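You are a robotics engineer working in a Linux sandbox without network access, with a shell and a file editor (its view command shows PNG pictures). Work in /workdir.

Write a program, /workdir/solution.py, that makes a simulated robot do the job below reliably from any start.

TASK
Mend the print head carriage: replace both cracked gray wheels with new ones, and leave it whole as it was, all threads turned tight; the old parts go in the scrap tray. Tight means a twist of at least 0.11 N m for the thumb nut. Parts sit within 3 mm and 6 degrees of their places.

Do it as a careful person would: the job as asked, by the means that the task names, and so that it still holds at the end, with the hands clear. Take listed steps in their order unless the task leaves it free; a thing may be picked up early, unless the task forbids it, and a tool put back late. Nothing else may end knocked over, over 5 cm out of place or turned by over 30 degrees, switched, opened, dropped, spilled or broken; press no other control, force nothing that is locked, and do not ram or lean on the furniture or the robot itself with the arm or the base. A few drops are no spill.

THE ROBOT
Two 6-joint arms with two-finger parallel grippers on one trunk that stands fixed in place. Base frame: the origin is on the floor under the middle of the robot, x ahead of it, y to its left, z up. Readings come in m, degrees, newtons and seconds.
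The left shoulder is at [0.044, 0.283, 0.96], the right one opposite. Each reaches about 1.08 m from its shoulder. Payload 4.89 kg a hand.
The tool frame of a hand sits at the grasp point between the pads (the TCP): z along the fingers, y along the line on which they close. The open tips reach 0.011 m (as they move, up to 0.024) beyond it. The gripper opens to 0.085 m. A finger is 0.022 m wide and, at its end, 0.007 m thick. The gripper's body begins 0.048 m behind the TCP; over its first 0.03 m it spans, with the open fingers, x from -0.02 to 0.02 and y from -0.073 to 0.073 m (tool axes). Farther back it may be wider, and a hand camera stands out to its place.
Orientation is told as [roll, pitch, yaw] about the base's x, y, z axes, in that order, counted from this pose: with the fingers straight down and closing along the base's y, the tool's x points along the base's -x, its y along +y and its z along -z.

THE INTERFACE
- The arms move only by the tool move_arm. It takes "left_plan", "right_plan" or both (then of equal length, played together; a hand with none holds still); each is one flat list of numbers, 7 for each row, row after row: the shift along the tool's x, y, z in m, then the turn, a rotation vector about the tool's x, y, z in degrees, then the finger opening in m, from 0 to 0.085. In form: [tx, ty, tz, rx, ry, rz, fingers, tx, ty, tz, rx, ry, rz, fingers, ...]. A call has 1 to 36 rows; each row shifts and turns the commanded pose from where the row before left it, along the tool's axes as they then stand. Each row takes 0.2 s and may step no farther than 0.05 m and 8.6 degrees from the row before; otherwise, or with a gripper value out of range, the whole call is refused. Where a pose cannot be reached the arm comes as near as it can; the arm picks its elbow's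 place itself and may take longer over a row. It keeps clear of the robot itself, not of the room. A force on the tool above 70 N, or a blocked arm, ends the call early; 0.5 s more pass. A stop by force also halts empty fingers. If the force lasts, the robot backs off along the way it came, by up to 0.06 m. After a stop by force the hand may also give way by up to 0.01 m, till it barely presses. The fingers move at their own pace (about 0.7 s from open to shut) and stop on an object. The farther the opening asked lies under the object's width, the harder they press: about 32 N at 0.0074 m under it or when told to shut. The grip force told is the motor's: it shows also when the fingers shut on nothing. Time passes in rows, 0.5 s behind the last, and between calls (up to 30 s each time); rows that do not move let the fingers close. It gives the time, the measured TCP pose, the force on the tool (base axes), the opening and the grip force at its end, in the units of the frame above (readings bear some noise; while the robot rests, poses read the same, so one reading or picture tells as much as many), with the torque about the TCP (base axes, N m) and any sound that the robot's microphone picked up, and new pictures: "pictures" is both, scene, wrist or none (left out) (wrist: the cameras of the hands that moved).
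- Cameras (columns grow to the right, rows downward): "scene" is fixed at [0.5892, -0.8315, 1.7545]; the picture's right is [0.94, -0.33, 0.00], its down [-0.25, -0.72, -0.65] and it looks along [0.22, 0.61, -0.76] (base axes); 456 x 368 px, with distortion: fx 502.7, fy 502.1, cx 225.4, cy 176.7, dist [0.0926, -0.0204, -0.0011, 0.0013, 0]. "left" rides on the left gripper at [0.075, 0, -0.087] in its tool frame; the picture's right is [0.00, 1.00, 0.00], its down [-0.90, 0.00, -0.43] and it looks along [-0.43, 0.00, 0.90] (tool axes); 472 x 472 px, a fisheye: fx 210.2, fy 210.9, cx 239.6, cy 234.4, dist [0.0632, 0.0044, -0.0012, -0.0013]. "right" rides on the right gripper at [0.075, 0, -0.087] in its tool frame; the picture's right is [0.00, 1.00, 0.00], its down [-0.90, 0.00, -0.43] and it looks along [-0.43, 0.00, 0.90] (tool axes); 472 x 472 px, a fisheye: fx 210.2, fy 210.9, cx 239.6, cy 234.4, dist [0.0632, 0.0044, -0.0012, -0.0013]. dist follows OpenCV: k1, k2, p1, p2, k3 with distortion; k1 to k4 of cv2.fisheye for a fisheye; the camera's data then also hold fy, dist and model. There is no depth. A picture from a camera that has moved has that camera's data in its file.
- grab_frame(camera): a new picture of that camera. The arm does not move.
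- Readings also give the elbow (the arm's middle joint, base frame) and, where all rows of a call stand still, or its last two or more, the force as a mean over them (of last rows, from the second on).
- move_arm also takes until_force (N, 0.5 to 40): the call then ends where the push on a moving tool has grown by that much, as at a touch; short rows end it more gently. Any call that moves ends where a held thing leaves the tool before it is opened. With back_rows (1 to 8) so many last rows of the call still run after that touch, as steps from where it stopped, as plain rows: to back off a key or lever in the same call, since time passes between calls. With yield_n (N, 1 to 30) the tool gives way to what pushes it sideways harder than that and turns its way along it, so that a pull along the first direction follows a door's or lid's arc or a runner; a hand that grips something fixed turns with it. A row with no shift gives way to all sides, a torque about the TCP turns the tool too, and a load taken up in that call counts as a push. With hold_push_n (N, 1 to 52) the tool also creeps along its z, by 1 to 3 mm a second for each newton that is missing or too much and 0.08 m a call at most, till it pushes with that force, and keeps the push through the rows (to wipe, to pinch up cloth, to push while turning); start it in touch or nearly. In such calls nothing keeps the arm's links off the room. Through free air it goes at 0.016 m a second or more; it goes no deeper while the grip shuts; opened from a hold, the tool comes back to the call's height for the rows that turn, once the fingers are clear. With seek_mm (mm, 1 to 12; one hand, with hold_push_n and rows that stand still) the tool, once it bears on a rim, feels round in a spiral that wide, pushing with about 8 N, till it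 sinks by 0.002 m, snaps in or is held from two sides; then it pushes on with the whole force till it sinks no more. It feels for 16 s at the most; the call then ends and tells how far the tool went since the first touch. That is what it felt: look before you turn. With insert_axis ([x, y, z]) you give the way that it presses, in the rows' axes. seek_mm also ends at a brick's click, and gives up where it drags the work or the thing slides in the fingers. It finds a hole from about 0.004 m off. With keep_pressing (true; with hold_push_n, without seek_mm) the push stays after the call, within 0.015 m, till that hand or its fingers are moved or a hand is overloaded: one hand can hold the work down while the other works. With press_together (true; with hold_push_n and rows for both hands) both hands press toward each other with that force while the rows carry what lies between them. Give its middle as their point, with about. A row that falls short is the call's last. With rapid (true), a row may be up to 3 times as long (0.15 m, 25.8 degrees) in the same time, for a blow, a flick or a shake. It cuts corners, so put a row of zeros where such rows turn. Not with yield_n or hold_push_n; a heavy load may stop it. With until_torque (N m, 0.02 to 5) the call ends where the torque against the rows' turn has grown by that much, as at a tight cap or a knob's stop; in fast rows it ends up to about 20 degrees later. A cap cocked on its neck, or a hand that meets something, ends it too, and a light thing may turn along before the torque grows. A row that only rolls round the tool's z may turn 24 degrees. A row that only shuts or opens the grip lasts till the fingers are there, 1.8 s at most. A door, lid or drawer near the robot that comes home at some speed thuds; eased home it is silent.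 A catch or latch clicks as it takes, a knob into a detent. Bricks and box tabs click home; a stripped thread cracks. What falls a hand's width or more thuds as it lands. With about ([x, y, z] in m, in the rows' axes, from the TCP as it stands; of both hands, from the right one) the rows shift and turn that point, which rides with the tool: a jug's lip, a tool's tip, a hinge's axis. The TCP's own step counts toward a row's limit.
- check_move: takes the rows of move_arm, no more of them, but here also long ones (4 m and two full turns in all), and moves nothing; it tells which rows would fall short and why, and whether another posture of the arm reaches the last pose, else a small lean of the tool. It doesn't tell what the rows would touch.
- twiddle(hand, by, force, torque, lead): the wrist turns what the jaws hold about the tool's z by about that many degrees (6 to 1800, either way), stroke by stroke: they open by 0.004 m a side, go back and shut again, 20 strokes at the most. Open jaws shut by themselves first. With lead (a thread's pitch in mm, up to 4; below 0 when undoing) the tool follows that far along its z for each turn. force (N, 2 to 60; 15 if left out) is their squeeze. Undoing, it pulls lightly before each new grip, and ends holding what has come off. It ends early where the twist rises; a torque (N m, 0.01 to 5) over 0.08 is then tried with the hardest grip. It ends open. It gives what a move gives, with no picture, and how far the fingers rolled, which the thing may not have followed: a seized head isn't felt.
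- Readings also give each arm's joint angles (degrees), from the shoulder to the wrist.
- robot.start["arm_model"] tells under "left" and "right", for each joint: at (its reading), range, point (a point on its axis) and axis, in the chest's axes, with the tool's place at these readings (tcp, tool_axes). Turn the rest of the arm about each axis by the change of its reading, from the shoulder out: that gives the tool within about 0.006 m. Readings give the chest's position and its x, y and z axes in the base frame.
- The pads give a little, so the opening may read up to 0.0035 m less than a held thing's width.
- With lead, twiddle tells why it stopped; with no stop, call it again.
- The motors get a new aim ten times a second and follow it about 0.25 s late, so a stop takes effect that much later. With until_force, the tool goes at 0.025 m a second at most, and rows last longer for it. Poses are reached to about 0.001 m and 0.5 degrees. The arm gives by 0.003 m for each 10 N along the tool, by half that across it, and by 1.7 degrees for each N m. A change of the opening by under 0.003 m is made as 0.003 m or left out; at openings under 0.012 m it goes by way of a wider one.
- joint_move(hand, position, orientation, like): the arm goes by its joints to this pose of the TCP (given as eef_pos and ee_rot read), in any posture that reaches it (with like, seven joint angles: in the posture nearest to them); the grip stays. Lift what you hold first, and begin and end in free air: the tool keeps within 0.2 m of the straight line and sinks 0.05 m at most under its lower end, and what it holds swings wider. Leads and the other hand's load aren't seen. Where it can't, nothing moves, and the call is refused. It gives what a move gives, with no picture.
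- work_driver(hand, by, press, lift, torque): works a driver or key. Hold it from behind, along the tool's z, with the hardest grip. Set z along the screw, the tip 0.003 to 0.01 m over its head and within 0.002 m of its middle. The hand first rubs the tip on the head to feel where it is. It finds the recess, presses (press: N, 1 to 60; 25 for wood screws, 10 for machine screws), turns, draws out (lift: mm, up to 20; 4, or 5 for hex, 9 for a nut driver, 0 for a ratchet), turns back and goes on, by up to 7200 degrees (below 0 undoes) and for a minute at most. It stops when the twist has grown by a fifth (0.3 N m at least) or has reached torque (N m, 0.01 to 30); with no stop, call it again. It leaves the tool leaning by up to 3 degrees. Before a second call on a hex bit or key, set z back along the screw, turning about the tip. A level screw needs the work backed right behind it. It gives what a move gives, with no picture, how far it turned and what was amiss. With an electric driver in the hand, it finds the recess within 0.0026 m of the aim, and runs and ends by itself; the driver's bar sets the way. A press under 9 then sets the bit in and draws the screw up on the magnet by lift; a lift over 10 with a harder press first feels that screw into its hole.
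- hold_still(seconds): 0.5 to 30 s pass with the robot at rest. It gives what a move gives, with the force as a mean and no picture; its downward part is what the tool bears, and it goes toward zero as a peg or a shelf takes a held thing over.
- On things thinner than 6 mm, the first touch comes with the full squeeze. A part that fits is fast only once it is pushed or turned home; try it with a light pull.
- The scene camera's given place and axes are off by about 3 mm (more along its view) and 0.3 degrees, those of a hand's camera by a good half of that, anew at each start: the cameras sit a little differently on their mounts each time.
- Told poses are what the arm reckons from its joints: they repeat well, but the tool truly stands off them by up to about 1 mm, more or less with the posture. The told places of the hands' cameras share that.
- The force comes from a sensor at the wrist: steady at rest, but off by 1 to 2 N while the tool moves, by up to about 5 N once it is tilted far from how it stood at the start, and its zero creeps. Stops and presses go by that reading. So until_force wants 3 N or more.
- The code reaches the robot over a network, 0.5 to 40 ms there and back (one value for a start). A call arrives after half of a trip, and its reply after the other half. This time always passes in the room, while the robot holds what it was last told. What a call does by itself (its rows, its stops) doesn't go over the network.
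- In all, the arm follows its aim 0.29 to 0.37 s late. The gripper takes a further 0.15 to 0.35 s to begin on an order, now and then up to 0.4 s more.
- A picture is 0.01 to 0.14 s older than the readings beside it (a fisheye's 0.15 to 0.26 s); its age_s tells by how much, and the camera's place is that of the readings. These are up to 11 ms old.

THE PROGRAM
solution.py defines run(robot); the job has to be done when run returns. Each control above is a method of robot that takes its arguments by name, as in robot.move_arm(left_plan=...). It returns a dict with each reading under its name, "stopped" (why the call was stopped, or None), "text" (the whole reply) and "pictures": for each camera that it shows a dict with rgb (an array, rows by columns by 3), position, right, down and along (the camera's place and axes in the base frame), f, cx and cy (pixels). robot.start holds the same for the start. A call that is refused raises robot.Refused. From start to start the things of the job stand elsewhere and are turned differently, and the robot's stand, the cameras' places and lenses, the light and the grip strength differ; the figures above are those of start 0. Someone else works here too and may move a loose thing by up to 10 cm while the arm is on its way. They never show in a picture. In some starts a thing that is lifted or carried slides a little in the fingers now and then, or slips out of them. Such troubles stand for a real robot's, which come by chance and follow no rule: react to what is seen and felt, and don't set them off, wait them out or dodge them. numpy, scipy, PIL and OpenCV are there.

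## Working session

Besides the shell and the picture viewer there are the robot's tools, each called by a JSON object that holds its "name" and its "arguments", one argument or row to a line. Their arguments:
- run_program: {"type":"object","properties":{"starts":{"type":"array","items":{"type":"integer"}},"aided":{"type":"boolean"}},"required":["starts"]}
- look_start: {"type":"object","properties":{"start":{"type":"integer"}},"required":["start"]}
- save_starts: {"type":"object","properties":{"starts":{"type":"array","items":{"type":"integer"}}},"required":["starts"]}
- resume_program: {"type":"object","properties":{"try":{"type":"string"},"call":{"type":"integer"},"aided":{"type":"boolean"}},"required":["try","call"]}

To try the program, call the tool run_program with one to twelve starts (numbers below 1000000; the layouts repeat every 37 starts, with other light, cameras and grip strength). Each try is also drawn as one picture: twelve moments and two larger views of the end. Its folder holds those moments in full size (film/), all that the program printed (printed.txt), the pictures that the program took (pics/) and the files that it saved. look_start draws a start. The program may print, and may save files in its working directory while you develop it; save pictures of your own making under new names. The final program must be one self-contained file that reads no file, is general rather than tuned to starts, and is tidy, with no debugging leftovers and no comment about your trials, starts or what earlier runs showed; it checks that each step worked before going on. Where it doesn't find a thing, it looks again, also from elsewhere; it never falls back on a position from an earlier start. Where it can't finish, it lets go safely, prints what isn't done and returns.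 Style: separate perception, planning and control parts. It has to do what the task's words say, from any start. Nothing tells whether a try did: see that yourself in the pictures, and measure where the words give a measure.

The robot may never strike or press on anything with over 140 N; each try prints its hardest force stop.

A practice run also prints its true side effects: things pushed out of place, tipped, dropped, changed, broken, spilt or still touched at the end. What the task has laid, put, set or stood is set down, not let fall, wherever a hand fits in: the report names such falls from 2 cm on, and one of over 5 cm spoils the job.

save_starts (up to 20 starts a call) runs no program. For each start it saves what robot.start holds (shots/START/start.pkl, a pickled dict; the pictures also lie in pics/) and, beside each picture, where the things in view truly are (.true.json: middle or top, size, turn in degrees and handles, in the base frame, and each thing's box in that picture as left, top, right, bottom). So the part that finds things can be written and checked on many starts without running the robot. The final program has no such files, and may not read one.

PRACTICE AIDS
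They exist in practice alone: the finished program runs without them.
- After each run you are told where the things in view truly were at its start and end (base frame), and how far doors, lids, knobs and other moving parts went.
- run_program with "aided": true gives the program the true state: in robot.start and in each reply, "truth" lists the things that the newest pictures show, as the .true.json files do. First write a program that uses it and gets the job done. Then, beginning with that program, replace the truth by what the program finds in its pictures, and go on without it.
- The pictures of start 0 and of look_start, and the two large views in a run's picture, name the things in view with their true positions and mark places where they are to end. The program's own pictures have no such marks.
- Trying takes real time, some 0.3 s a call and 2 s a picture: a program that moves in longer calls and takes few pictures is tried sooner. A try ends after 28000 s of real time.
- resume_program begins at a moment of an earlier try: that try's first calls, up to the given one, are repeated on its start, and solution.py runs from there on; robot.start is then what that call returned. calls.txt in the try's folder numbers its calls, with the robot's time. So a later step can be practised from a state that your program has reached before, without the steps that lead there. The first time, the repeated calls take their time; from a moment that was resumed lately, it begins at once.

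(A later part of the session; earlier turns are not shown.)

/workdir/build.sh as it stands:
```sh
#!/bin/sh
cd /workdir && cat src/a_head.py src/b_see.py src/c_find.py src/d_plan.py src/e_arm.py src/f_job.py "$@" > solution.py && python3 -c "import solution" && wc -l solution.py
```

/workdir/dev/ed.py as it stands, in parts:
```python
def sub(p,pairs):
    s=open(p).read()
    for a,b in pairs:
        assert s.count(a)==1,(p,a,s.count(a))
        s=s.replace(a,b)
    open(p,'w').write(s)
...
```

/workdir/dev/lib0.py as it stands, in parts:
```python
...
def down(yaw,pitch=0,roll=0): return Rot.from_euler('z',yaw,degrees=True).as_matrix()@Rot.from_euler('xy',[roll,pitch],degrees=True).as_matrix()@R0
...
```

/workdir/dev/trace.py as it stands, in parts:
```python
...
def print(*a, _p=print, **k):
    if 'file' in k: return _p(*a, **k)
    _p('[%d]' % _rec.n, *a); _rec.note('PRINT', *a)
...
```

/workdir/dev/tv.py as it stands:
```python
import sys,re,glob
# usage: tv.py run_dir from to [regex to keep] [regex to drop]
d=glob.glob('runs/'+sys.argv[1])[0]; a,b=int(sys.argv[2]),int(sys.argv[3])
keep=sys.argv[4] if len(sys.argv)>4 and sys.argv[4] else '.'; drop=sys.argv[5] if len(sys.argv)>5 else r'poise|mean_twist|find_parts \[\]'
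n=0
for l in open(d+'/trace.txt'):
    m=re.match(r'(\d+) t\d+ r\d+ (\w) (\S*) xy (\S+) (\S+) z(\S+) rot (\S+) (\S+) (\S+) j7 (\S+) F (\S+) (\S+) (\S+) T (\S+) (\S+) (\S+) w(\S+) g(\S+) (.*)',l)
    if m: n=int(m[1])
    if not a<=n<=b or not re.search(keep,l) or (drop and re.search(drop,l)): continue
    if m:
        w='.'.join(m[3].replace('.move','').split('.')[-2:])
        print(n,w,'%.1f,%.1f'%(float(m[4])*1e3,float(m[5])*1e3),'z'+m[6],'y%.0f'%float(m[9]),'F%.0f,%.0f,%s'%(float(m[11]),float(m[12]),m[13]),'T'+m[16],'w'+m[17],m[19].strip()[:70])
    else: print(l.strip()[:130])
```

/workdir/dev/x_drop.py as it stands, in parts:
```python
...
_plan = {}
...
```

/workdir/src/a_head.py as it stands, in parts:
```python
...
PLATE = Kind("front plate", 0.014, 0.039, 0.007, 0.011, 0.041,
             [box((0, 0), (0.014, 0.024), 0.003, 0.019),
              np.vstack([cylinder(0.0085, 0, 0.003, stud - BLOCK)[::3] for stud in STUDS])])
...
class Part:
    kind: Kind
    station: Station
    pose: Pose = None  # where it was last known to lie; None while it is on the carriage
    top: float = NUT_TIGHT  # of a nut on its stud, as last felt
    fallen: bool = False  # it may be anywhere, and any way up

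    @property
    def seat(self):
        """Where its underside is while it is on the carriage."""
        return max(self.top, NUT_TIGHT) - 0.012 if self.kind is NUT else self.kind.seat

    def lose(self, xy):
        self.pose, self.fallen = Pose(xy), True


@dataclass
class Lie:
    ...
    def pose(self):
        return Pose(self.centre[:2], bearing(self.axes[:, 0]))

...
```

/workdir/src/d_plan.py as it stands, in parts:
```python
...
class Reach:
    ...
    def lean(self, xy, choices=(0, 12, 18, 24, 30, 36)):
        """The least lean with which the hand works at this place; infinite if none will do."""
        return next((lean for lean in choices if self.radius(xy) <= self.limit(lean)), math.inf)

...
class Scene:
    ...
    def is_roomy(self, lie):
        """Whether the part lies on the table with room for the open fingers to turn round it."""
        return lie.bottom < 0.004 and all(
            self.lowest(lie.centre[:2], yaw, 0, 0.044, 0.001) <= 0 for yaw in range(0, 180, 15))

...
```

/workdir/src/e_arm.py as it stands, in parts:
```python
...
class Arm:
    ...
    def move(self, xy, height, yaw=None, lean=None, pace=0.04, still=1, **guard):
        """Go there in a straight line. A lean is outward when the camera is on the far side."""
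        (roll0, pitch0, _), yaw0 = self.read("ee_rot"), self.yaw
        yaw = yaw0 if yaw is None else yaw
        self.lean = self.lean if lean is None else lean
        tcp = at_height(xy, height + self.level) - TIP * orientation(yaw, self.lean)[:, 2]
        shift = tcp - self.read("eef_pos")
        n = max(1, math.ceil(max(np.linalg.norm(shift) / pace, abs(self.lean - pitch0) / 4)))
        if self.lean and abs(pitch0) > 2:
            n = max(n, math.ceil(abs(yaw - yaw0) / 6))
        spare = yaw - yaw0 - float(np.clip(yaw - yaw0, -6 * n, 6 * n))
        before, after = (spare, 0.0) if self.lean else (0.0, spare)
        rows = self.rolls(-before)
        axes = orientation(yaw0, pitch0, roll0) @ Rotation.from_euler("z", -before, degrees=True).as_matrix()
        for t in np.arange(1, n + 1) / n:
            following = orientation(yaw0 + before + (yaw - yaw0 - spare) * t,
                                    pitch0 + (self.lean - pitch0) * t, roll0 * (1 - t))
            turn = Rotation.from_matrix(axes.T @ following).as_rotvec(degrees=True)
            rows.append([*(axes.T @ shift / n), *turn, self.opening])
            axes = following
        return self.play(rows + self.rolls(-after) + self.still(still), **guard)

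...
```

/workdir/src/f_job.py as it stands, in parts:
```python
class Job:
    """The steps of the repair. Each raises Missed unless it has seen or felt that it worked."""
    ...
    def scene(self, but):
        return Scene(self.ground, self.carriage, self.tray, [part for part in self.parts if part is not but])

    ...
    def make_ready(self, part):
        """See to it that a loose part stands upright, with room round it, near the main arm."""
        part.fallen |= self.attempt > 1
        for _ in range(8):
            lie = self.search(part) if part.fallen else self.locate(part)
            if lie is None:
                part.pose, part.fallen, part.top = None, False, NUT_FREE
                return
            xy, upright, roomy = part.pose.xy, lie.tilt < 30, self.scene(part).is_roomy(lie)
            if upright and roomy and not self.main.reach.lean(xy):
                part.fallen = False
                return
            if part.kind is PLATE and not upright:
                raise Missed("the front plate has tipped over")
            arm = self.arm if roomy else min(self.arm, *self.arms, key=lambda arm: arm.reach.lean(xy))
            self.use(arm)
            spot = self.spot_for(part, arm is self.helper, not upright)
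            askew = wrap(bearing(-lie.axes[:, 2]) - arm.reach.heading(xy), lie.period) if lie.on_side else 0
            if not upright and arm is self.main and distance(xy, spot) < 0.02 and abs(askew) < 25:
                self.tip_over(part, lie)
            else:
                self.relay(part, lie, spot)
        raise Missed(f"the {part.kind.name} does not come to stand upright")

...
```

{"name": "run_program", "arguments": {
  "starts": [64,43,18,2,9,11],
  "aided": true
}}

```text
start 64: the program ran to its end; ended at 1665 s after 964 calls; force stops 0; side effects: none; picture: runs/029_start64/film.png
truly, at the start (base frame, m): print head carriage middle [0.847, 0.032, 0.769], turned -7.0 degrees; roller wheel middle [0.808, 0.305, 0.745], turned 48.0 degrees; roller wheel middle [0.905, 0.257, 0.745], turned -100.0 degrees; roller wheel middle [0.845, 0.011, 0.764], turned -7.0 degrees; front plate middle [0.847, 0.032, 0.79], turned -7.0 degrees; thumb nut middle [0.821, 0.055, 0.79], turned -7.0 degrees; thumb nut middle [0.877, 0.049, 0.79], turned -7.0 degrees; thumb nut middle [0.845, 0.011, 0.79], turned -7.0 degrees; cracked gray wheel middle [0.821, 0.055, 0.764], turned -7.0 degrees; scrap tray inside top [0.94, -0.09, 0.744], turned -90.0 degrees
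truly, at the end (base frame, m): print head carriage middle [0.845, 0.032, 0.769], turned -7.0 degrees; roller wheel middle [0.82, 0.055, 0.764], turned -21.0 degrees; roller wheel middle [0.875, 0.048, 0.764], turned -132.0 degrees; brass spacer middle [0.843, 0.011, 0.754], turned -6.0 degrees; roller wheel middle [0.842, 0.011, 0.764], turned -7.0 degrees; aluminum spacer middle [0.842, 0.011, 0.775], turned -7.0 degrees; front plate middle [0.845, 0.031, 0.79], turned -7.0 degrees; thumb nut middle [0.82, 0.055, 0.79], turned -23.0 degrees; thumb nut middle [0.875, 0.048, 0.79], turned -61.0 degrees; thumb nut middle [0.843, 0.011, 0.791], turned 23.0 degrees; cracked gray wheel middle [0.929, -0.091, 0.749], turned 152.0 degrees; cracked gray wheel middle [0.958, -0.084, 0.749], turned 116.0 degrees; scrap tray inside top [0.94, -0.09, 0.744], turned -90.0 degrees
[336] Trying again: DROP spacer off k1
[424] Trying again: DROP cracked wheel off k1
[663] Trying again: DROP thumb nut on k1
[964] The carriage is mended.

start 43: the program ran to its end; ended at 1573 s after 891 calls; force stops 0; side effects: none; picture: runs/029_start43/film.png
truly, at the start (base frame, m): print head carriage middle [0.825, 0.055, 0.769], turned -112.0 degrees; roller wheel middle [0.918, 0.336, 0.745], turned 149.0 degrees; roller wheel middle [0.89, 0.214, 0.745], turned -19.0 degrees; roller wheel middle [0.806, 0.062, 0.764], turned -112.0 degrees; front plate middle [0.824, 0.055, 0.79], turned -112.0 degrees; thumb nut middle [0.854, 0.073, 0.79], turned -112.0 degrees; thumb nut middle [0.833, 0.021, 0.79], turned -112.0 degrees; thumb nut middle [0.806, 0.062, 0.79], turned -112.0 degrees; cracked gray wheel middle [0.854, 0.073, 0.764], turned -112.0 degrees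; cracked gray wheel middle [0.833, 0.021, 0.764], turned -112.0 degrees; scrap tray inside top [0.94, -0.14, 0.744], turned -90.0 degrees; scrap tray middle [0.94, -0.14, 0.751], turned -90.0 degrees
truly, at the end (base frame, m): print head carriage middle [0.824, 0.055, 0.769], turned -112.0 degrees; roller wheel middle [0.853, 0.073, 0.764], turned 153.0 degrees; brass spacer middle [0.832, 0.021, 0.754], turned -112.0 degrees; roller wheel middle [0.832, 0.022, 0.764], turned -155.0 degrees; roller wheel middle [0.805, 0.062, 0.764], turned -112.0 degrees; front plate middle [0.824, 0.055, 0.79], turned -112.0 degrees; thumb nut middle [0.853, 0.073, 0.791], turned 158.0 degrees; thumb nut middle [0.832, 0.021, 0.791], turned 171.0 degrees; thumb nut middle [0.805, 0.062, 0.79], turned -45.0 degrees; cracked gray wheel middle [0.929, -0.142, 0.749], turned -31.0 degrees; cracked gray wheel middle [0.957, -0.137, 0.749], turned 9.0 degrees; scrap tray inside top [0.94, -0.14, 0.744], turned -90.0 degrees
[140] Trying again: DROP thumb nut off k0
[350] Trying again: DROP spacer off k1
[416] Trying again: DROP cracked wheel off k1
[891] The carriage is mended.

start 18: the program ran to its end; ended at 1120 s after 650 calls; force stops 0; side effects: none; picture: runs/029_start18/film.png
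truly, at the start (base frame, m): print head carriage middle [0.861, 0.169, 0.769], turned -93.0 degrees; roller wheel middle [0.761, 0.346, 0.745], turned 102.0 degrees; roller wheel middle [0.968, 0.211, 0.745], turned 102.0 degrees; roller wheel middle [0.84, 0.17, 0.764], turned -93.0 degrees; front plate middle [0.861, 0.169, 0.79], turned -93.0 degrees; thumb nut middle [0.882, 0.196, 0.79], turned -93.0 degrees; thumb nut middle [0.879, 0.14, 0.79], turned -93.0 degrees; thumb nut middle [0.84, 0.17, 0.79], turned -93.0 degrees; cracked gray wheel middle [0.882, 0.196, 0.764], turned -93.0 degrees; cracked gray wheel middle [0.879, 0.14, 0.764], turned -93.0 degrees; scrap tray inside top [0.89, -0.09, 0.744], turned -90.0 degrees; scrap tray middle [0.89, -0.09, 0.751], turned -90.0 degrees
truly, at the end (base frame, m): print head carriage middle [0.864, 0.171, 0.769], turned -90.0 degrees; brass spacer middle [0.884, 0.199, 0.754], turned -90.0 degrees; roller wheel middle [0.925, -0.023, 0.745], turned 76.0 degrees; aluminum spacer middle [0.76, 0.114, 0.745], turned -179.0 degrees; brass spacer middle [0.885, 0.143, 0.754], turned -90.0 degrees; roller wheel middle [0.968, 0.211, 0.745], turned 102.0 degrees; aluminum spacer middle [0.8, 0.07, 0.745], turned -36.0 degrees; roller wheel middle [0.844, 0.171, 0.764], turned -90.0 degrees; aluminum spacer middle [0.844, 0.171, 0.775], turned -90.0 degrees; front plate middle [0.837, 0.333, 0.749], turned -88.0 degrees; thumb nut middle [0.916, 0.279, 0.746], turned -9.0 degrees; thumb nut middle [0.86, 0.05, 0.746], turned 57.0 degrees; thumb nut middle [0.757, 0.263, 0.746], turned 121.0 degrees; cracked gray wheel middle [0.878, -0.093, 0.749], turned 164.0 degrees; cracked gray wheel middle [0.904, -0.088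, 0.749], turned 116.0 degrees; scrap tray inside top [0.89, -0.091, 0.744], turned -91.0 degrees
[251] Trying again: the thumb nut takes the carriage with it
[275] Trying again: DROP thumb nut off k1
[395] Trying again: DROP front plate off k2
[577] Trying again: DROP new wheel on k3
[598] Trying again: the new wheel is not on its stud
[621] Trying again: the left hand fell short of its aim
[630] Trying again: the left hand fell short of its aim
[639] Trying again: the left hand fell short of its aim
[648] Trying again: the left hand fell short of its aim
[650] Not done: put on a new wheel; put on a new wheel; put on a spacer; put on a spacer; put on a front plate; screw on a thumb nut; screw on a thumb nut; screw on a thumb nut; keep the carriage within reach; tighten a thumb nut; keep the carriage within reach; tighten a thumb nut; keep the carriage within reach; tighten a thumb nut; set the carriage back in its place

start 2: the program ran to its end; ended at 1577 s after 902 calls; force stops 0; side effects: none; picture: runs/029_start2/film.png
truly, at the start (base frame, m): print head carriage middle [0.745, 0.284, 0.769], turned -96.0 degrees; roller wheel middle [0.882, 0.077, 0.745], turned 11.0 degrees; roller wheel middle [0.904, 0.236, 0.745], turned 20.0 degrees; roller wheel middle [0.724, 0.287, 0.764], turned -96.0 degrees; front plate middle [0.744, 0.284, 0.79], turned -96.0 degrees; thumb nut middle [0.767, 0.31, 0.79], turned -96.0 degrees; thumb nut middle [0.761, 0.254, 0.79], turned -96.0 degrees; thumb nut middle [0.724, 0.287, 0.79], turned -96.0 degrees; cracked gray wheel middle [0.767, 0.31, 0.764], turned -96.0 degrees; cracked gray wheel middle [0.761, 0.254, 0.764], turned -96.0 degrees; scrap tray inside top [0.769, 0.095, 0.744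], turned 44.0 degrees; scrap tray middle [0.769, 0.095, 0.751], turned 44.0 degrees
truly, at the end (base frame, m): print head carriage middle [0.744, 0.284, 0.769], turned -97.0 degrees; roller wheel middle [0.761, 0.254, 0.764], turned -121.0 degrees; roller wheel middle [0.767, 0.31, 0.764], turned 48.0 degrees; roller wheel middle [0.724, 0.286, 0.764], turned -95.0 degrees; front plate middle [0.744, 0.284, 0.79], turned -96.0 degrees; thumb nut middle [0.768, 0.31, 0.79], turned -101.0 degrees; thumb nut middle [0.761, 0.254, 0.79], turned -64.0 degrees; thumb nut middle [0.724, 0.286, 0.79], turned 9.0 degrees; cracked gray wheel middle [0.758, 0.097, 0.749], turned -150.0 degrees; cracked gray wheel middle [0.785, 0.088, 0.749], turned -31.0 degrees; scrap tray inside top [0.769, 0.095, 0.744], turned 44.0 degrees
[187] Trying again: DROP thumb nut off k2
[409] Trying again: DROP spacer off k1
[506] Trying again: DROP cracked wheel off k1
[902] The carriage is mended.

start 9: the program ran to its end; ended at 1511 s after 1082 calls; force stops 0; side effects: none; picture: runs/029_start9/film.png
truly, at the start (base frame, m): print head carriage middle [0.786, 0.245, 0.769], turned -44.0 degrees; brass spacer middle [0.78, 0.279, 0.754], turned -44.0 degrees; roller wheel middle [0.695, 0.081, 0.745], turned -169.0 degrees; aluminum spacer middle [0.78, 0.279, 0.775], turned -44.0 degrees; roller wheel middle [0.773, 0.378, 0.745], turned -26.0 degrees; brass spacer middle [0.772, 0.23, 0.754], turned -44.0 degrees; roller wheel middle [0.772, 0.23, 0.764], turned -44.0 degrees; aluminum spacer middle [0.772, 0.23, 0.775], turned -44.0 degrees; front plate middle [0.786, 0.245, 0.79], turned -44.0 degrees; thumb nut middle [0.78, 0.279, 0.79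], turned -44.0 degrees; thumb nut middle [0.82, 0.24, 0.79], turned -44.0 degrees; thumb nut middle [0.772, 0.23, 0.79], turned -44.0 degrees; cracked gray wheel middle [0.78, 0.279, 0.764], turned -44.0 degrees; cracked gray wheel middle [0.82, 0.24, 0.764], turned -44.0 degrees; scrap tray inside top [0.79, -0.09, 0.744], turned -90.0 degrees; scrap tray middle [0.79, -0.09, 0.751], turned -90.0 degrees
truly, at the end (base frame, m): print head carriage middle [0.79, 0.244, 0.769], turned -41.0 degrees; brass spacer middle [0.782, 0.278, 0.754], turned -42.0 degrees; roller wheel middle [0.695, 0.081, 0.745], turned -169.0 degrees; aluminum spacer middle [0.782, 0.278, 0.775], turned -42.0 degrees; roller wheel middle [0.773, 0.378, 0.745], turned -26.0 degrees; brass spacer middle [0.777, 0.228, 0.754], turned -41.0 degrees; roller wheel middle [0.776, 0.228, 0.764], turned -42.0 degrees; aluminum spacer middle [0.776, 0.228, 0.775], turned -41.0 degrees; front plate middle [0.807, 0.249, 0.774], turned -45.0 degrees; thumb nut middle [0.725, 0.32, 0.746], turned 141.0 degrees; thumb nut middle [0.851, 0.14, 0.746], turned 67.0 degrees; thumb nut middle [0.726, 0.14, 0.746], turned -16.0 degrees; cracked gray wheel middle [0.782, 0.278, 0.764], turned -42.0 degrees; scrap tray inside top [0.79, -0.09, 0.744], turned -90.0 degrees
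[205] Trying again: DROP thumb nut off k2
[285] Trying again: DROP front plate off k0
[468] Trying again: the front plate is not to be seen
[627] Trying again: the front plate is not to be seen
[786] Trying again: the front plate is not to be seen
[937] Trying again: the front plate is not to be seen
[1080] Trying again: the front plate is not to be seen
[1082] Not done: take off a front plate; take off a spacer; take off a spacer; put a cracked wheel in the scrap tray; put a cracked wheel in the scrap tray; put on a new wheel; put on a new wheel; put on a spacer; put on a spacer; put on a front plate; screw on a thumb nut; screw on a thumb nut; screw on a thumb nut; keep the carriage within reach; tighten a thumb nut; keep the carriage within reach; tighten a thumb nut; keep the carriage within reach; tighten a thumb nut; set the carriage back in its place

start 11: the program ran to its end; ended at 583 s after 333 calls; force stops 0; side effects: none; picture: runs/029_start11/film.png
truly, at the start (base frame, m): print head carriage middle [0.711, -0.089, 0.769], turned -162.0 degrees; brass spacer middle [0.744, -0.099, 0.754], turned -162.0 degrees; roller wheel middle [0.766, 0.161, 0.745], turned -126.0 degrees; aluminum spacer middle [0.744, -0.099, 0.775], turned -162.0 degrees; brass spacer middle [0.691, -0.116, 0.754], turned -162.0 degrees; roller wheel middle [0.869, 0.051, 0.745], turned -24.0 degrees; aluminum spacer middle [0.691, -0.116, 0.775], turned -162.0 degrees; brass spacer middle [0.705, -0.069, 0.754], turned -162.0 degrees; roller wheel middle [0.705, -0.069, 0.764], turned -162.0 degrees; front plate middle [0.711, -0.088, 0.79], turned -162.0 degrees; thumb nut middle [0.744, -0.099, 0.79], turned -162.0 degrees; thumb nut middle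 [0.691, -0.116, 0.79], turned -162.0 degrees; thumb nut middle [0.705, -0.069, 0.79], turned -162.0 degrees; cracked gray wheel middle [0.744, -0.099, 0.764], turned -162.0 degrees; cracked gray wheel middle [0.691, -0.116, 0.764], turned -162.0 degrees; scrap tray inside top [0.79, -0.24, 0.744], turned -90.0 degrees
truly, at the end (base frame, m): print head carriage middle [0.718, -0.084, 0.769], turned -155.0 degrees; brass spacer middle [0.752, -0.091, 0.754], turned -155.0 degrees; roller wheel middle [0.766, 0.161, 0.745], turned -126.0 degrees; aluminum spacer middle [0.752, -0.091, 0.775], turned -155.0 degrees; roller wheel middle [0.869, 0.051, 0.745], turned -24.0 degrees; aluminum spacer middle [0.701, -0.114, 0.775], turned -154.0 degrees; brass spacer middle [0.709, -0.066, 0.754], turned -155.0 degrees; roller wheel middle [0.709, -0.066, 0.764], turned -155.0 degrees; aluminum spacer middle [0.71, -0.065, 0.775], turned -155.0 degrees; front plate middle [0.667, -0.111, 0.762], turned -113.0 degrees; thumb nut middle [0.83, -0.121, 0.746], turned -156.0 degrees; thumb nut middle [0.695, -0.205, 0.746], turned 48.0 degrees; thumb nut middle [0.755, 0.03, 0.746], turned -8.0 degrees; cracked gray wheel middle [0.752, -0.091, 0.764], turned -155.0 degrees; cracked gray wheel middle [0.701, -0.114, 0.764], turned -155.0 degrees; scrap tray inside top [0.79, -0.24, 0.744], turned -90.0 degrees
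[283] Trying again: DROP front plate off k1
[299] Trying again: the front plate has tipped over
[307] Trying again: the front plate has tipped over
[315] Trying again: the front plate has tipped over
[323] Trying again: the front plate has tipped over
[331] Trying again: the front plate has tipped over
[333] Not done: take off a front plate; take off a spacer; take off a spacer; put a cracked wheel in the scrap tray; put a cracked wheel in the scrap tray; put on a new wheel; put on a new wheel; put on a spacer; put on a spacer; put on a front plate; screw on a thumb nut; screw on a thumb nut; screw on a thumb nut; keep the carriage within reach; tighten a thumb nut; keep the carriage within reach; tighten a thumb nut; keep the carriage within reach; tighten a thumb nut; set the carriage back in its place
```

```bash
cd /workdir; python dev/tv.py 029_start18 577 632 '' 'poise|look_round|find_parts \[\]|rest' | head -60; echo; python dev/tv.py 029_start9 280 330 'find_fallen|PRINT|fit_base' | head -20;  python dev/tv.py 029_start11 280 333 'find_fallen|PRINT|fit_base' | head
```

```text
577 sight._t 886.6,144.8 z75.6 y-73 F0,-0,1.3 T0.02 w44.4 
# PRINT Trying again: DROP new wheel on k3
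# find_fallen None truth 844.0,171.0 z24.0 tilt 0 cpu 0
586 _t.travel 886.1,144.1 z76.2 y-74 F-0,-0,0.8 T0.03 w32.0 
# fit_base [(0.8660,0.1724,270.5) 0.9407] moved [ 0.1 -0.1] 0.1
597 grip_on_stud.descend 884.8,143.7 z20.2 y-73 F-0,0,1.3 T0.02 w32.0 
598 grip.jaws 884.8,143.7 z20.2 y-73 F-0,-0,1.2 T0.03 w14.0 
# PRINT Trying again: the new wheel is not on its stud
599 let_go.jaws 884.8,143.7 z20.2 y-73 F-0,-0,1.2 T0.02 w22.0 
600 clear_hand.rise 884.6,143.7 z76.9 y-73 F0,-0,1.6 T0.02 w22.0 
# find_fallen None truth 844.0,171.0 z24.0 tilt 0 cpu 0
609 _t.travel 830.4,209.1 z179.4 y84 F-0,-0,1.3 T0.03 w50.4 
611 _t.travel 810.7,90.4 z180.3 y-104 F-0,-0,1.2 T0.02 w50.4 
# find_fallen Lie(new wheel 926.2,-22.7 z5.5 bottom 0.0 tilt 0 axis 0) truth 925.0,-23.0 z5.0 tilt 180 cpu 1
# is_roomy False
# spot [810.  15.]
# is_roomy False
# grip_for Grip(931.9,-17.8 z10.9 yaw -139 lean 34 open 32.0)
621 _t.travel 868.7,10.7 z75.5 y-95 F-0,-1,1.5 T0.02 w32.0 
# PRINT Trying again: the left hand fell short of its aim
# find_fallen Lie(new wheel 926.1,-23.2 z5.5 bottom 0.0 tilt 0 axis 0) truth 925.0,-23.0 z5.0 tilt 180 cpu 1
# is_roomy False
# spot [810.  15.]
# is_roomy False
# grip_for Grip(936.0,-17.3 z7.8 yaw -149 lean 26 open 32.0)
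630 _t.travel 888.2,2.7 z75.2 y-125 F-1,0,1.4 T0.00 w32.4 
# PRINT Trying again: the left hand fell short of its aim

# PRINT Trying again: DROP front plate off k0
# find_fallen Lie(front plate 958.5,178.7 z44.1 bottom 21.9 tilt 50 axis -163) truth 807.0,249.0 z34.0 tilt 112 cpu 1
# find_fallen Lie(front plate 951.2,238.8 z38.9 bottom 0.0 tilt 64 axis -154) truth 807.0,249.0 z34.0 tilt 112 cpu 1
# find_fallen None truth 807.0,249.0 z34.0 tilt 112 cpu 0
# find_fallen Lie(front plate 969.3,192.5 z41.3 bottom 14.8 tilt 27 axis 145) truth 807.0,249.0 z34.0 tilt 112 cpu 1
# find_fallen Lie(front plate 951.5,240.1 z38.8 bottom 0.0 tilt 64 axis -155) truth 807.0,249.0 z34.0 tilt 112 cpu 1
# PRINT Trying again: DROP front plate off k1
# find_fallen Lie(front plate 672.7,-118.1 z27.3 bottom 0.0 tilt 55 axis -163) truth 667.0,-111.0 z22.0 tilt 54 cpu 1
# find_fallen Lie(front plate 673.3,-118.3 z27.4 bottom 0.0 tilt 57 axis -163) truth 667.0,-111.0 z22.0 tilt 54 cpu 1
# PRINT Trying again: the front plate has tipped over
# find_fallen Lie(front plate 673.1,-118.3 z27.7 bottom 0.0 tilt 56 axis -163) truth 667.0,-111.0 z22.0 tilt 54 cpu 1
# PRINT Trying again: the front plate has tipped over
# find_fallen Lie(front plate 674.1,-118.6 z27.7 bottom 0.0 tilt 56 axis -162) truth 667.0,-111.0 z22.0 tilt 54 cpu 1
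# PRINT Trying again: the front plate has tipped over
# find_fallen Lie(front plate 673.1,-117.8 z27.5 bottom 0.0 tilt 57 axis -163) truth 667.0,-111.0 z22.0 tilt 54 cpu 1
# PRINT Trying again: the front plate has tipped over
```

```bash
cd /workdir; grep -h "slipped out" runs/0[12]*/printed.txt | sed 's/.*: the //; s/ slipped.*//' | sort | uniq -c; ls -d runs/0[12]* | wc -l; grep -l "front plate slipped" runs/0*/printed.txt
```

```text
      3 cracked wheel
      3 front plate
      6 new wheel
      1 spacer
      6 thumb nut
128
runs/017_start11/printed.txt
runs/018_start3/printed.txt
runs/020_start31/printed.txt
```

```bash
cd /workdir; grep -E "^(619|620|621|622|628|629|630|631) " runs/029_start18/trace.txt | cut -c1-260; sed -n '/^621\b/p;/^630\b/p' runs/029_start18/calls.txt | cut -c1-600; grep -h "grip_for Grip.*lean [1-9]" -A1 runs/02[6-9]*/trace.txt | grep -v "^--" | cut -c1-170 | awk '/grip_for/{g=$0; next} /travel/{print g; print "      ", $1,$4,$7,$8,$11,$12,$13,$14,$15}' | head -60
```

```text
619 t1069 r1826 l fit.take.make_ready.search.inspect.look_round._t.travel.move xy 0.8587 0.0146 z76.1 rot -0.1 0.0 116.7 j7 135 F -0.1 -0.5 1.6 T 0.07 -0.01 0.03 w85.3 g0  
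621 t1073 r1831 l fit.take.make_ready.relay.pluck._t.travel.move xy 0.8687 0.0107 z75.5 rot 0.0 5.8 -95.0 j7 -75 F -0.1 -0.8 1.5 T 0.09 -0.01 0.02 w32.0 g0  
622 t1075 r1832 l fit.take.make_ready.search.inspect.look_round._t.travel.move xy 0.8579 0.0127 z75.4 rot -0.2 0.2 -153.4 j7 -135 F -0.0 -0.5 1.4 T 0.04 -0.05 0.03 w85.3 g0  
628 t1082 r1838 l fit.take.make_ready.search.inspect.look_round._t.travel.move xy 0.8580 0.0127 z76.0 rot 0.1 -0.2 116.5 j7 135 F -0.3 -0.5 1.5 T 0.12 -0.09 0.02 w85.3 g0  
630 t1086 r1843 l fit.take.make_ready.relay.pluck._t.travel.move xy 0.8882 0.0027 z75.2 rot 0.5 11.5 -125.0 j7 -104 F -0.9 0.1 1.4 T -0.05 -0.12 0.00 w32.4 g0  
631 t1088 r1844 l fit.take.make_ready.search.inspect.look_round._t.travel.move xy 0.8573 0.0120 z76.4 rot 0.2 0.2 -153.6 j7 -135 F 0.1 -0.4 1.3 T 0.07 0.00 0.02 w85.3 g0  
621 1073.4 s move_arm
630 1086.5 s move_arm
   # grip_for Grip(827.6,-90.6 z10.3 yaw -195 lean 12 open 32.1)
       115 l 0.8283 -0.0904 0.0 12.0 164.7 j7 -170
   # grip_for Grip(871.0,-69.4 z14.7 yaw -183 lean 13 open 32.1)
       201 l 0.8710 -0.0694 0.0 12.9 177.1 j7 -159
   # grip_for Grip(879.0,-76.8 z14.5 yaw 147 lean 12 open 19.1)
       217 l 0.8788 -0.0770 0.0 12.6 146.8 j7 170
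   # grip_for Grip(875.8,-65.9 z12.8 yaw -173 lean 14 open 29.0)
       236 l 0.8764 -0.0657 0.0 13.8 -172.6 j7 -149
   # grip_for Grip(878.8,-63.7 z13.7 yaw -173 lean 14 open 26.5)
       256 l 0.8791 -0.0638 -0.2 14.1 -172.7 j7 -149
   # grip_for Grip(880.8,-63.1 z14.4 yaw -182 lean 13 open 27.0)
       278 l 0.8814 -0.0636 -0.1 12.9 177.2 j7 -160
   # grip_for Grip(884.4,-67.8 z15.0 yaw 128 lean 14 open 30.8)
       294 l 0.8847 -0.0683 -0.1 13.9 127.1 j7 148
   # grip_for Grip(922.1,-142.2 z8.2 yaw 179 lean 12 open 32.0)
       189 r 0.9212 -0.1422 -0.1 12.2 179.1 j7 -169
   # grip_for Grip(962.1,-60.1 z9.1 yaw -107 lean 36 open 32.0)
       274 r 0.9625 -0.0600 0.1 36.1 -106.8 j7 116
   # grip_for Grip(879.5,-131.5 z7.1 yaw -186 lean 26 open 32.0)
       120 l 0.8796 -0.1319 -0.2 25.5 174.1 j7 -159
   # grip_for Grip(884.3,-133.0 z6.9 yaw -176 lean 28 open 26.4)
       143 l 0.8837 -0.1324 -0.1 27.5 -176.2 j7 -149
   # grip_for Grip(899.4,-138.9 z11.1 yaw 134 lean 26 open 32.0)
       165 l 0.8990 -0.1389 0.2 25.2 134.2 j7 160
   # grip_for Grip(899.7,-139.0 z11.1 yaw 134 lean 26 open 32.0)
       181 l 0.8996 -0.1390 0.2 25.8 134.5 j7 160
   # grip_for Grip(895.8,-136.8 z11.5 yaw 124 lean 28 open 32.0)
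       203 l 0.8950 -0.1364 -0.1 27.8 124.0 j7 149
   # grip_for Grip(895.8,-136.9 z11.5 yaw 124 lean 28 open 32.0)
       222 l 0.8950 -0.1369 -0.3 27.4 124.1 j7 149
   # grip_for Grip(951.1,-10.1 z8.3 yaw 122 lean 31 open 32.0)
       211 l 0.9512 -0.0100 -0.1 31.5 122.2 j7 139
   # grip_for Grip(955.9,-121.2 z18.8 yaw -110 lean 24 open 25.2)
       273 r 0.9557 -0.1216 -0.1 23.9 -110.3 j7 116
   # grip_for Grip(956.2,-120.7 z18.8 yaw -110 lean 24 open 24.6)
       289 r 0.9562 -0.1209 -0.2 23.8 -110.2 j7 116
   # grip_for Grip(953.7,-118.7 z15.8 yaw -120 lean 19 open 26.6)
       305 r 0.9532 -0.1187 0.0 18.8 -119.5 j7 127
   # grip_for Grip(896.3,-17.6 z6.8 yaw 101 lean 24 open 32.0)
       270 l 0.8970 -0.0172 -0.1 24.0 100.5 j7 116
   # grip_for Grip(929.7,-126.6 z8.6 yaw 160 lean 14 open 32.0)
       184 r 0.9295 -0.1261 0.0 13.8 160.5 j7 -149
   # grip_for Grip(955.9,-58.1 z9.2 yaw -107 lean 36 open 32.0)
       275 r 0.9558 -0.0575 -0.1 35.8 -106.5 j7 116
   # grip_for Grip(880.2,-61.7 z4.3 yaw 185 lean 12 open 32.0)
       123 r 0.8814 -0.0623 -0.4 12.0 -175.2 j7 -170
   # grip_for Grip(940.0,-100.2 z9.0 yaw 152 lean 16 open 32.2)
       192 r 0.9420 -0.1026 0.0 15.8 151.7 j7 -138
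   # grip_for Grip(939.1,-70.7 z8.3 yaw 184 lean 12 open 32.3)
       215 r 0.9394 -0.0699 0.1 12.4 -176.4 j7 -170
   # grip_for Grip(952.6,-10.5 z8.9 yaw -104 lean 36 open 29.0)
       281 r 0.9536 -0.0118 0.1 35.6 -103.9 j7 116
   # grip_for Grip(954.9,-73.3 z9.6 yaw 183 lean 18 open 32.0)
       352 r 0.9544 -0.0735 -0.2 18.4 -177.0 j7 -169
   # grip_for Grip(907.5,-11.1 z5.5 yaw -103 lean 18 open 32.0)
       302 r 0.9087 -0.0121 -0.2 18.2 -103.3 j7 117
   # grip_for Grip(927.9,-147.7 z6.6 yaw 169 lean 3 open 32.0)
       145 r 0.9273 -0.1484 0.3 3.3 169.2 j7 -160
   # grip_for Grip(968.9,-58.8 z7.6 yaw -116 lean 28 open 32.0)
       216 r 0.9687 -0.0588 0.1 28.2 -115.9 j7 127
```

```bash
cd /workdir; cat > dev/p47.py <<'EOF'
import sys; sys.path.insert(0,'dev')
from ed import *
sub('src/e_arm.py', [
('''        if self.lean and abs(pitch0) > 2:
            n = max(n, math.ceil(abs(yaw - yaw0) / 6))
        spare = yaw - yaw0 - float(np.clip(yaw - yaw0, -6 * n, 6 * n))
        before, after = (spare, 0.0) if self.lean else (0.0, spare)
''', '''        if self.lean and abs(pitch0) > 2:
            n = max(n, math.ceil(abs(yaw - yaw0) / 6))
        on_the_way = 6 * n if bool(self.lean) == (abs(pitch0) > 2) else 0
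        spare = yaw - yaw0 - float(np.clip(yaw - yaw0, -on_the_way, on_the_way))
        before, after = (spare, 0.0) if self.lean else (0.0, spare)  # the rest is turned while upright
''')])
sub('src/a_head.py', [
('''    @property
    def on_side(self):
        return 30 < self.tilt < 150
''', '''    @property
    def face_up(self):
        """Upright enough to settle on its underside when it is set down."""
        return self.tilt < (70 if self.kind is PLATE else 30)

    @property
    def on_side(self):
        return not self.face_up and self.tilt < 150
''')])
sub('src/f_job.py', [
('''            xy, upright, roomy = part.pose.xy, lie.tilt < 30, self.scene(part).is_roomy(lie)
            if upright and roomy and not self.main.reach.lean(xy):
''', '''            xy, roomy = part.pose.xy, self.scene(part).is_roomy(lie)
            if lie.tilt < 30 and roomy and not self.main.reach.lean(xy):
'''),
('''            if part.kind is PLATE and not upright:
''', '''            if part.kind is PLATE and not lie.face_up:
'''),
('''arm is self.helper, not upright)''', '''arm is self.helper, not lie.face_up)'''),
('''            if not upright and arm is self.main and''', '''            if not lie.face_up and arm is self.main and'''),
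])
EOF
python dev/p47.py; ./mk.sh; cat > dev/x_plate.py <<'EOF'


def _arm_drop(self, key):
    if self.attempt == 0: _plan[3, key] = random.choice([0, 1, 1, 2])
def _report(self):
    print('PLATE OK')
def _steps(self):
    yield "survey", self.survey, ()
    yield "measure", self.measure, ()
    yield "reach", self.bring_within_reach, ()
    yield "gauge", self.gauge, ()
    for part in self.nuts: yield "nut", self.remove, (part,)
    for k in range(3):
        yield "a", _arm_drop, (self, 'off')
        yield "off", self.remove, (self.plate,)
        yield "a", _arm_drop, (self, 'on')
        yield "on", self.fit, (self.plate,)
        yield "r", _report, (self,)
Job.steps = _steps
EOF
./build.sh dev/trace.py dev/x_drop.py dev/x_plate.py; for r in 017_start11 018_start3 020_start31; do cat runs/$r/printed.txt | cut -c1-120 | head -8; n=$(grep -o "^\[[0-9]*\] Trying again: the front plate slipped" runs/$r/printed.txt | grep -o "[0-9]*" | head -1); python dev/tv.py $r $((n-4)) $((n+12)) 'weight|travel|rise|find_fallen|draw_off' 'look_round|poise' | head -8; done
```

```text
1910 solution.py
[251] Trying again: the front plate slipped out of the fingers
[384] Trying again: the fingers missed the new wheel
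[734] The carriage is mended.
247 draw_off.weight 721.2,-97.0 z48.2 y-68 F-1,-0,0.6 T0.00 w13.9 
248 take.draw_off 721.4,-97.1 z76.1 y-68 F-1,-1,-0.9 T-0.02 w13.9 
249 draw_off.weight 721.3,-97.1 z76.1 y-68 F-1,-1,-1.1 T-0.02 w13.9 
251 set_down.travel 694.7,60.6 z75.8 y27 F-1,-0,-0.2 T-0.04 w3.6 stopped in row 11 (right hand): the held thing left the tool
252 look_at.travel 667.2,114.0 z99.7 y122 F-1,-1,-0.4 T-0.02 w49.9 
254 sight.travel 699.0,-117.5 z76.9 y-142 F-1,-0,-0.3 T-0.01 w19.9 
[117] DROP thumb nut k 2 local [113. -35.] z 6 tilt 0
[199] DROP thumb nut k 3 local [-499.  270.] z 13 tilt 90
[280] DROP thumb nut k 2 local [-29. -15.] z 18 tilt 21
[328] DROP spacer k 2 local [-26.  20.] z 35 tilt 0
[353] DROP spacer k 2 local [-40. 173.] z 6 tilt 90
[385] DROP cracked wheel k 1 local [85.  7.] z 5 tilt 0
[409] DROP new wheel k 3 local [-8.  3.] z 15 tilt 0
[440] DROP cracked wheel k 2 local [-37.  -2.] z 15 tilt 0
473 pick_up.rise 804.0,171.7 z39.4 y-8 F0,0,-0.7 T0.00 w4.0 stopped in row 5 (left hand): the held thing left the tool
475 clear_hand.rise 804.0,171.9 z76.1 y-8 F0,0,-0.5 T-0.01 w12.0 
476 look_at.travel 795.5,112.1 z100.0 y-103 F0,-0,0.0 T0.00 w49.9 
478 lower_onto.travel 801.7,174.5 z76.6 y-98 F0,-0,-0.6 T0.01 w44.0 
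484 pick_up.rise 801.8,174.2 z76.2 y-8 F0,0,-1.0 T0.00 w14.1 
485 sight.travel 670.1,145.3 z75.7 y39 F0,0,-0.8 T-0.02 w14.1 
[228] Trying again: DROP thumb nut off k1
[282] Trying again: the front plate slipped out of the fingers
[400] Trying again: DROP cracked wheel off k2
[449] Trying again: DROP new wheel on k3
[849] The carriage is mended.
281 draw_off.weight 686.3,80.1 z47.8 y-18 F0,-0,0.6 T0.00 w14.0 
282 take.draw_off 686.1,80.1 z67.1 y-18 F-0,-1,0.0 T0.00 w3.1 stopped in row 6 (left hand): the held thing left the tool
284 clear_hand.rise 686.1,80.1 z75.7 y-18 F-0,-0,-0.2 T-0.01 w11.3 
# find_fallen Lie(front plate 684.8,81.1 z50.4 bottom 38.2 tilt 2 axis 115) truth 677.0,82.0 z50.0 tilt 0 cpu 1
293 _t.travel 686.1,80.1 z75.4 y-18 F-0,-0,0.2 T0.00 w21.8 
```

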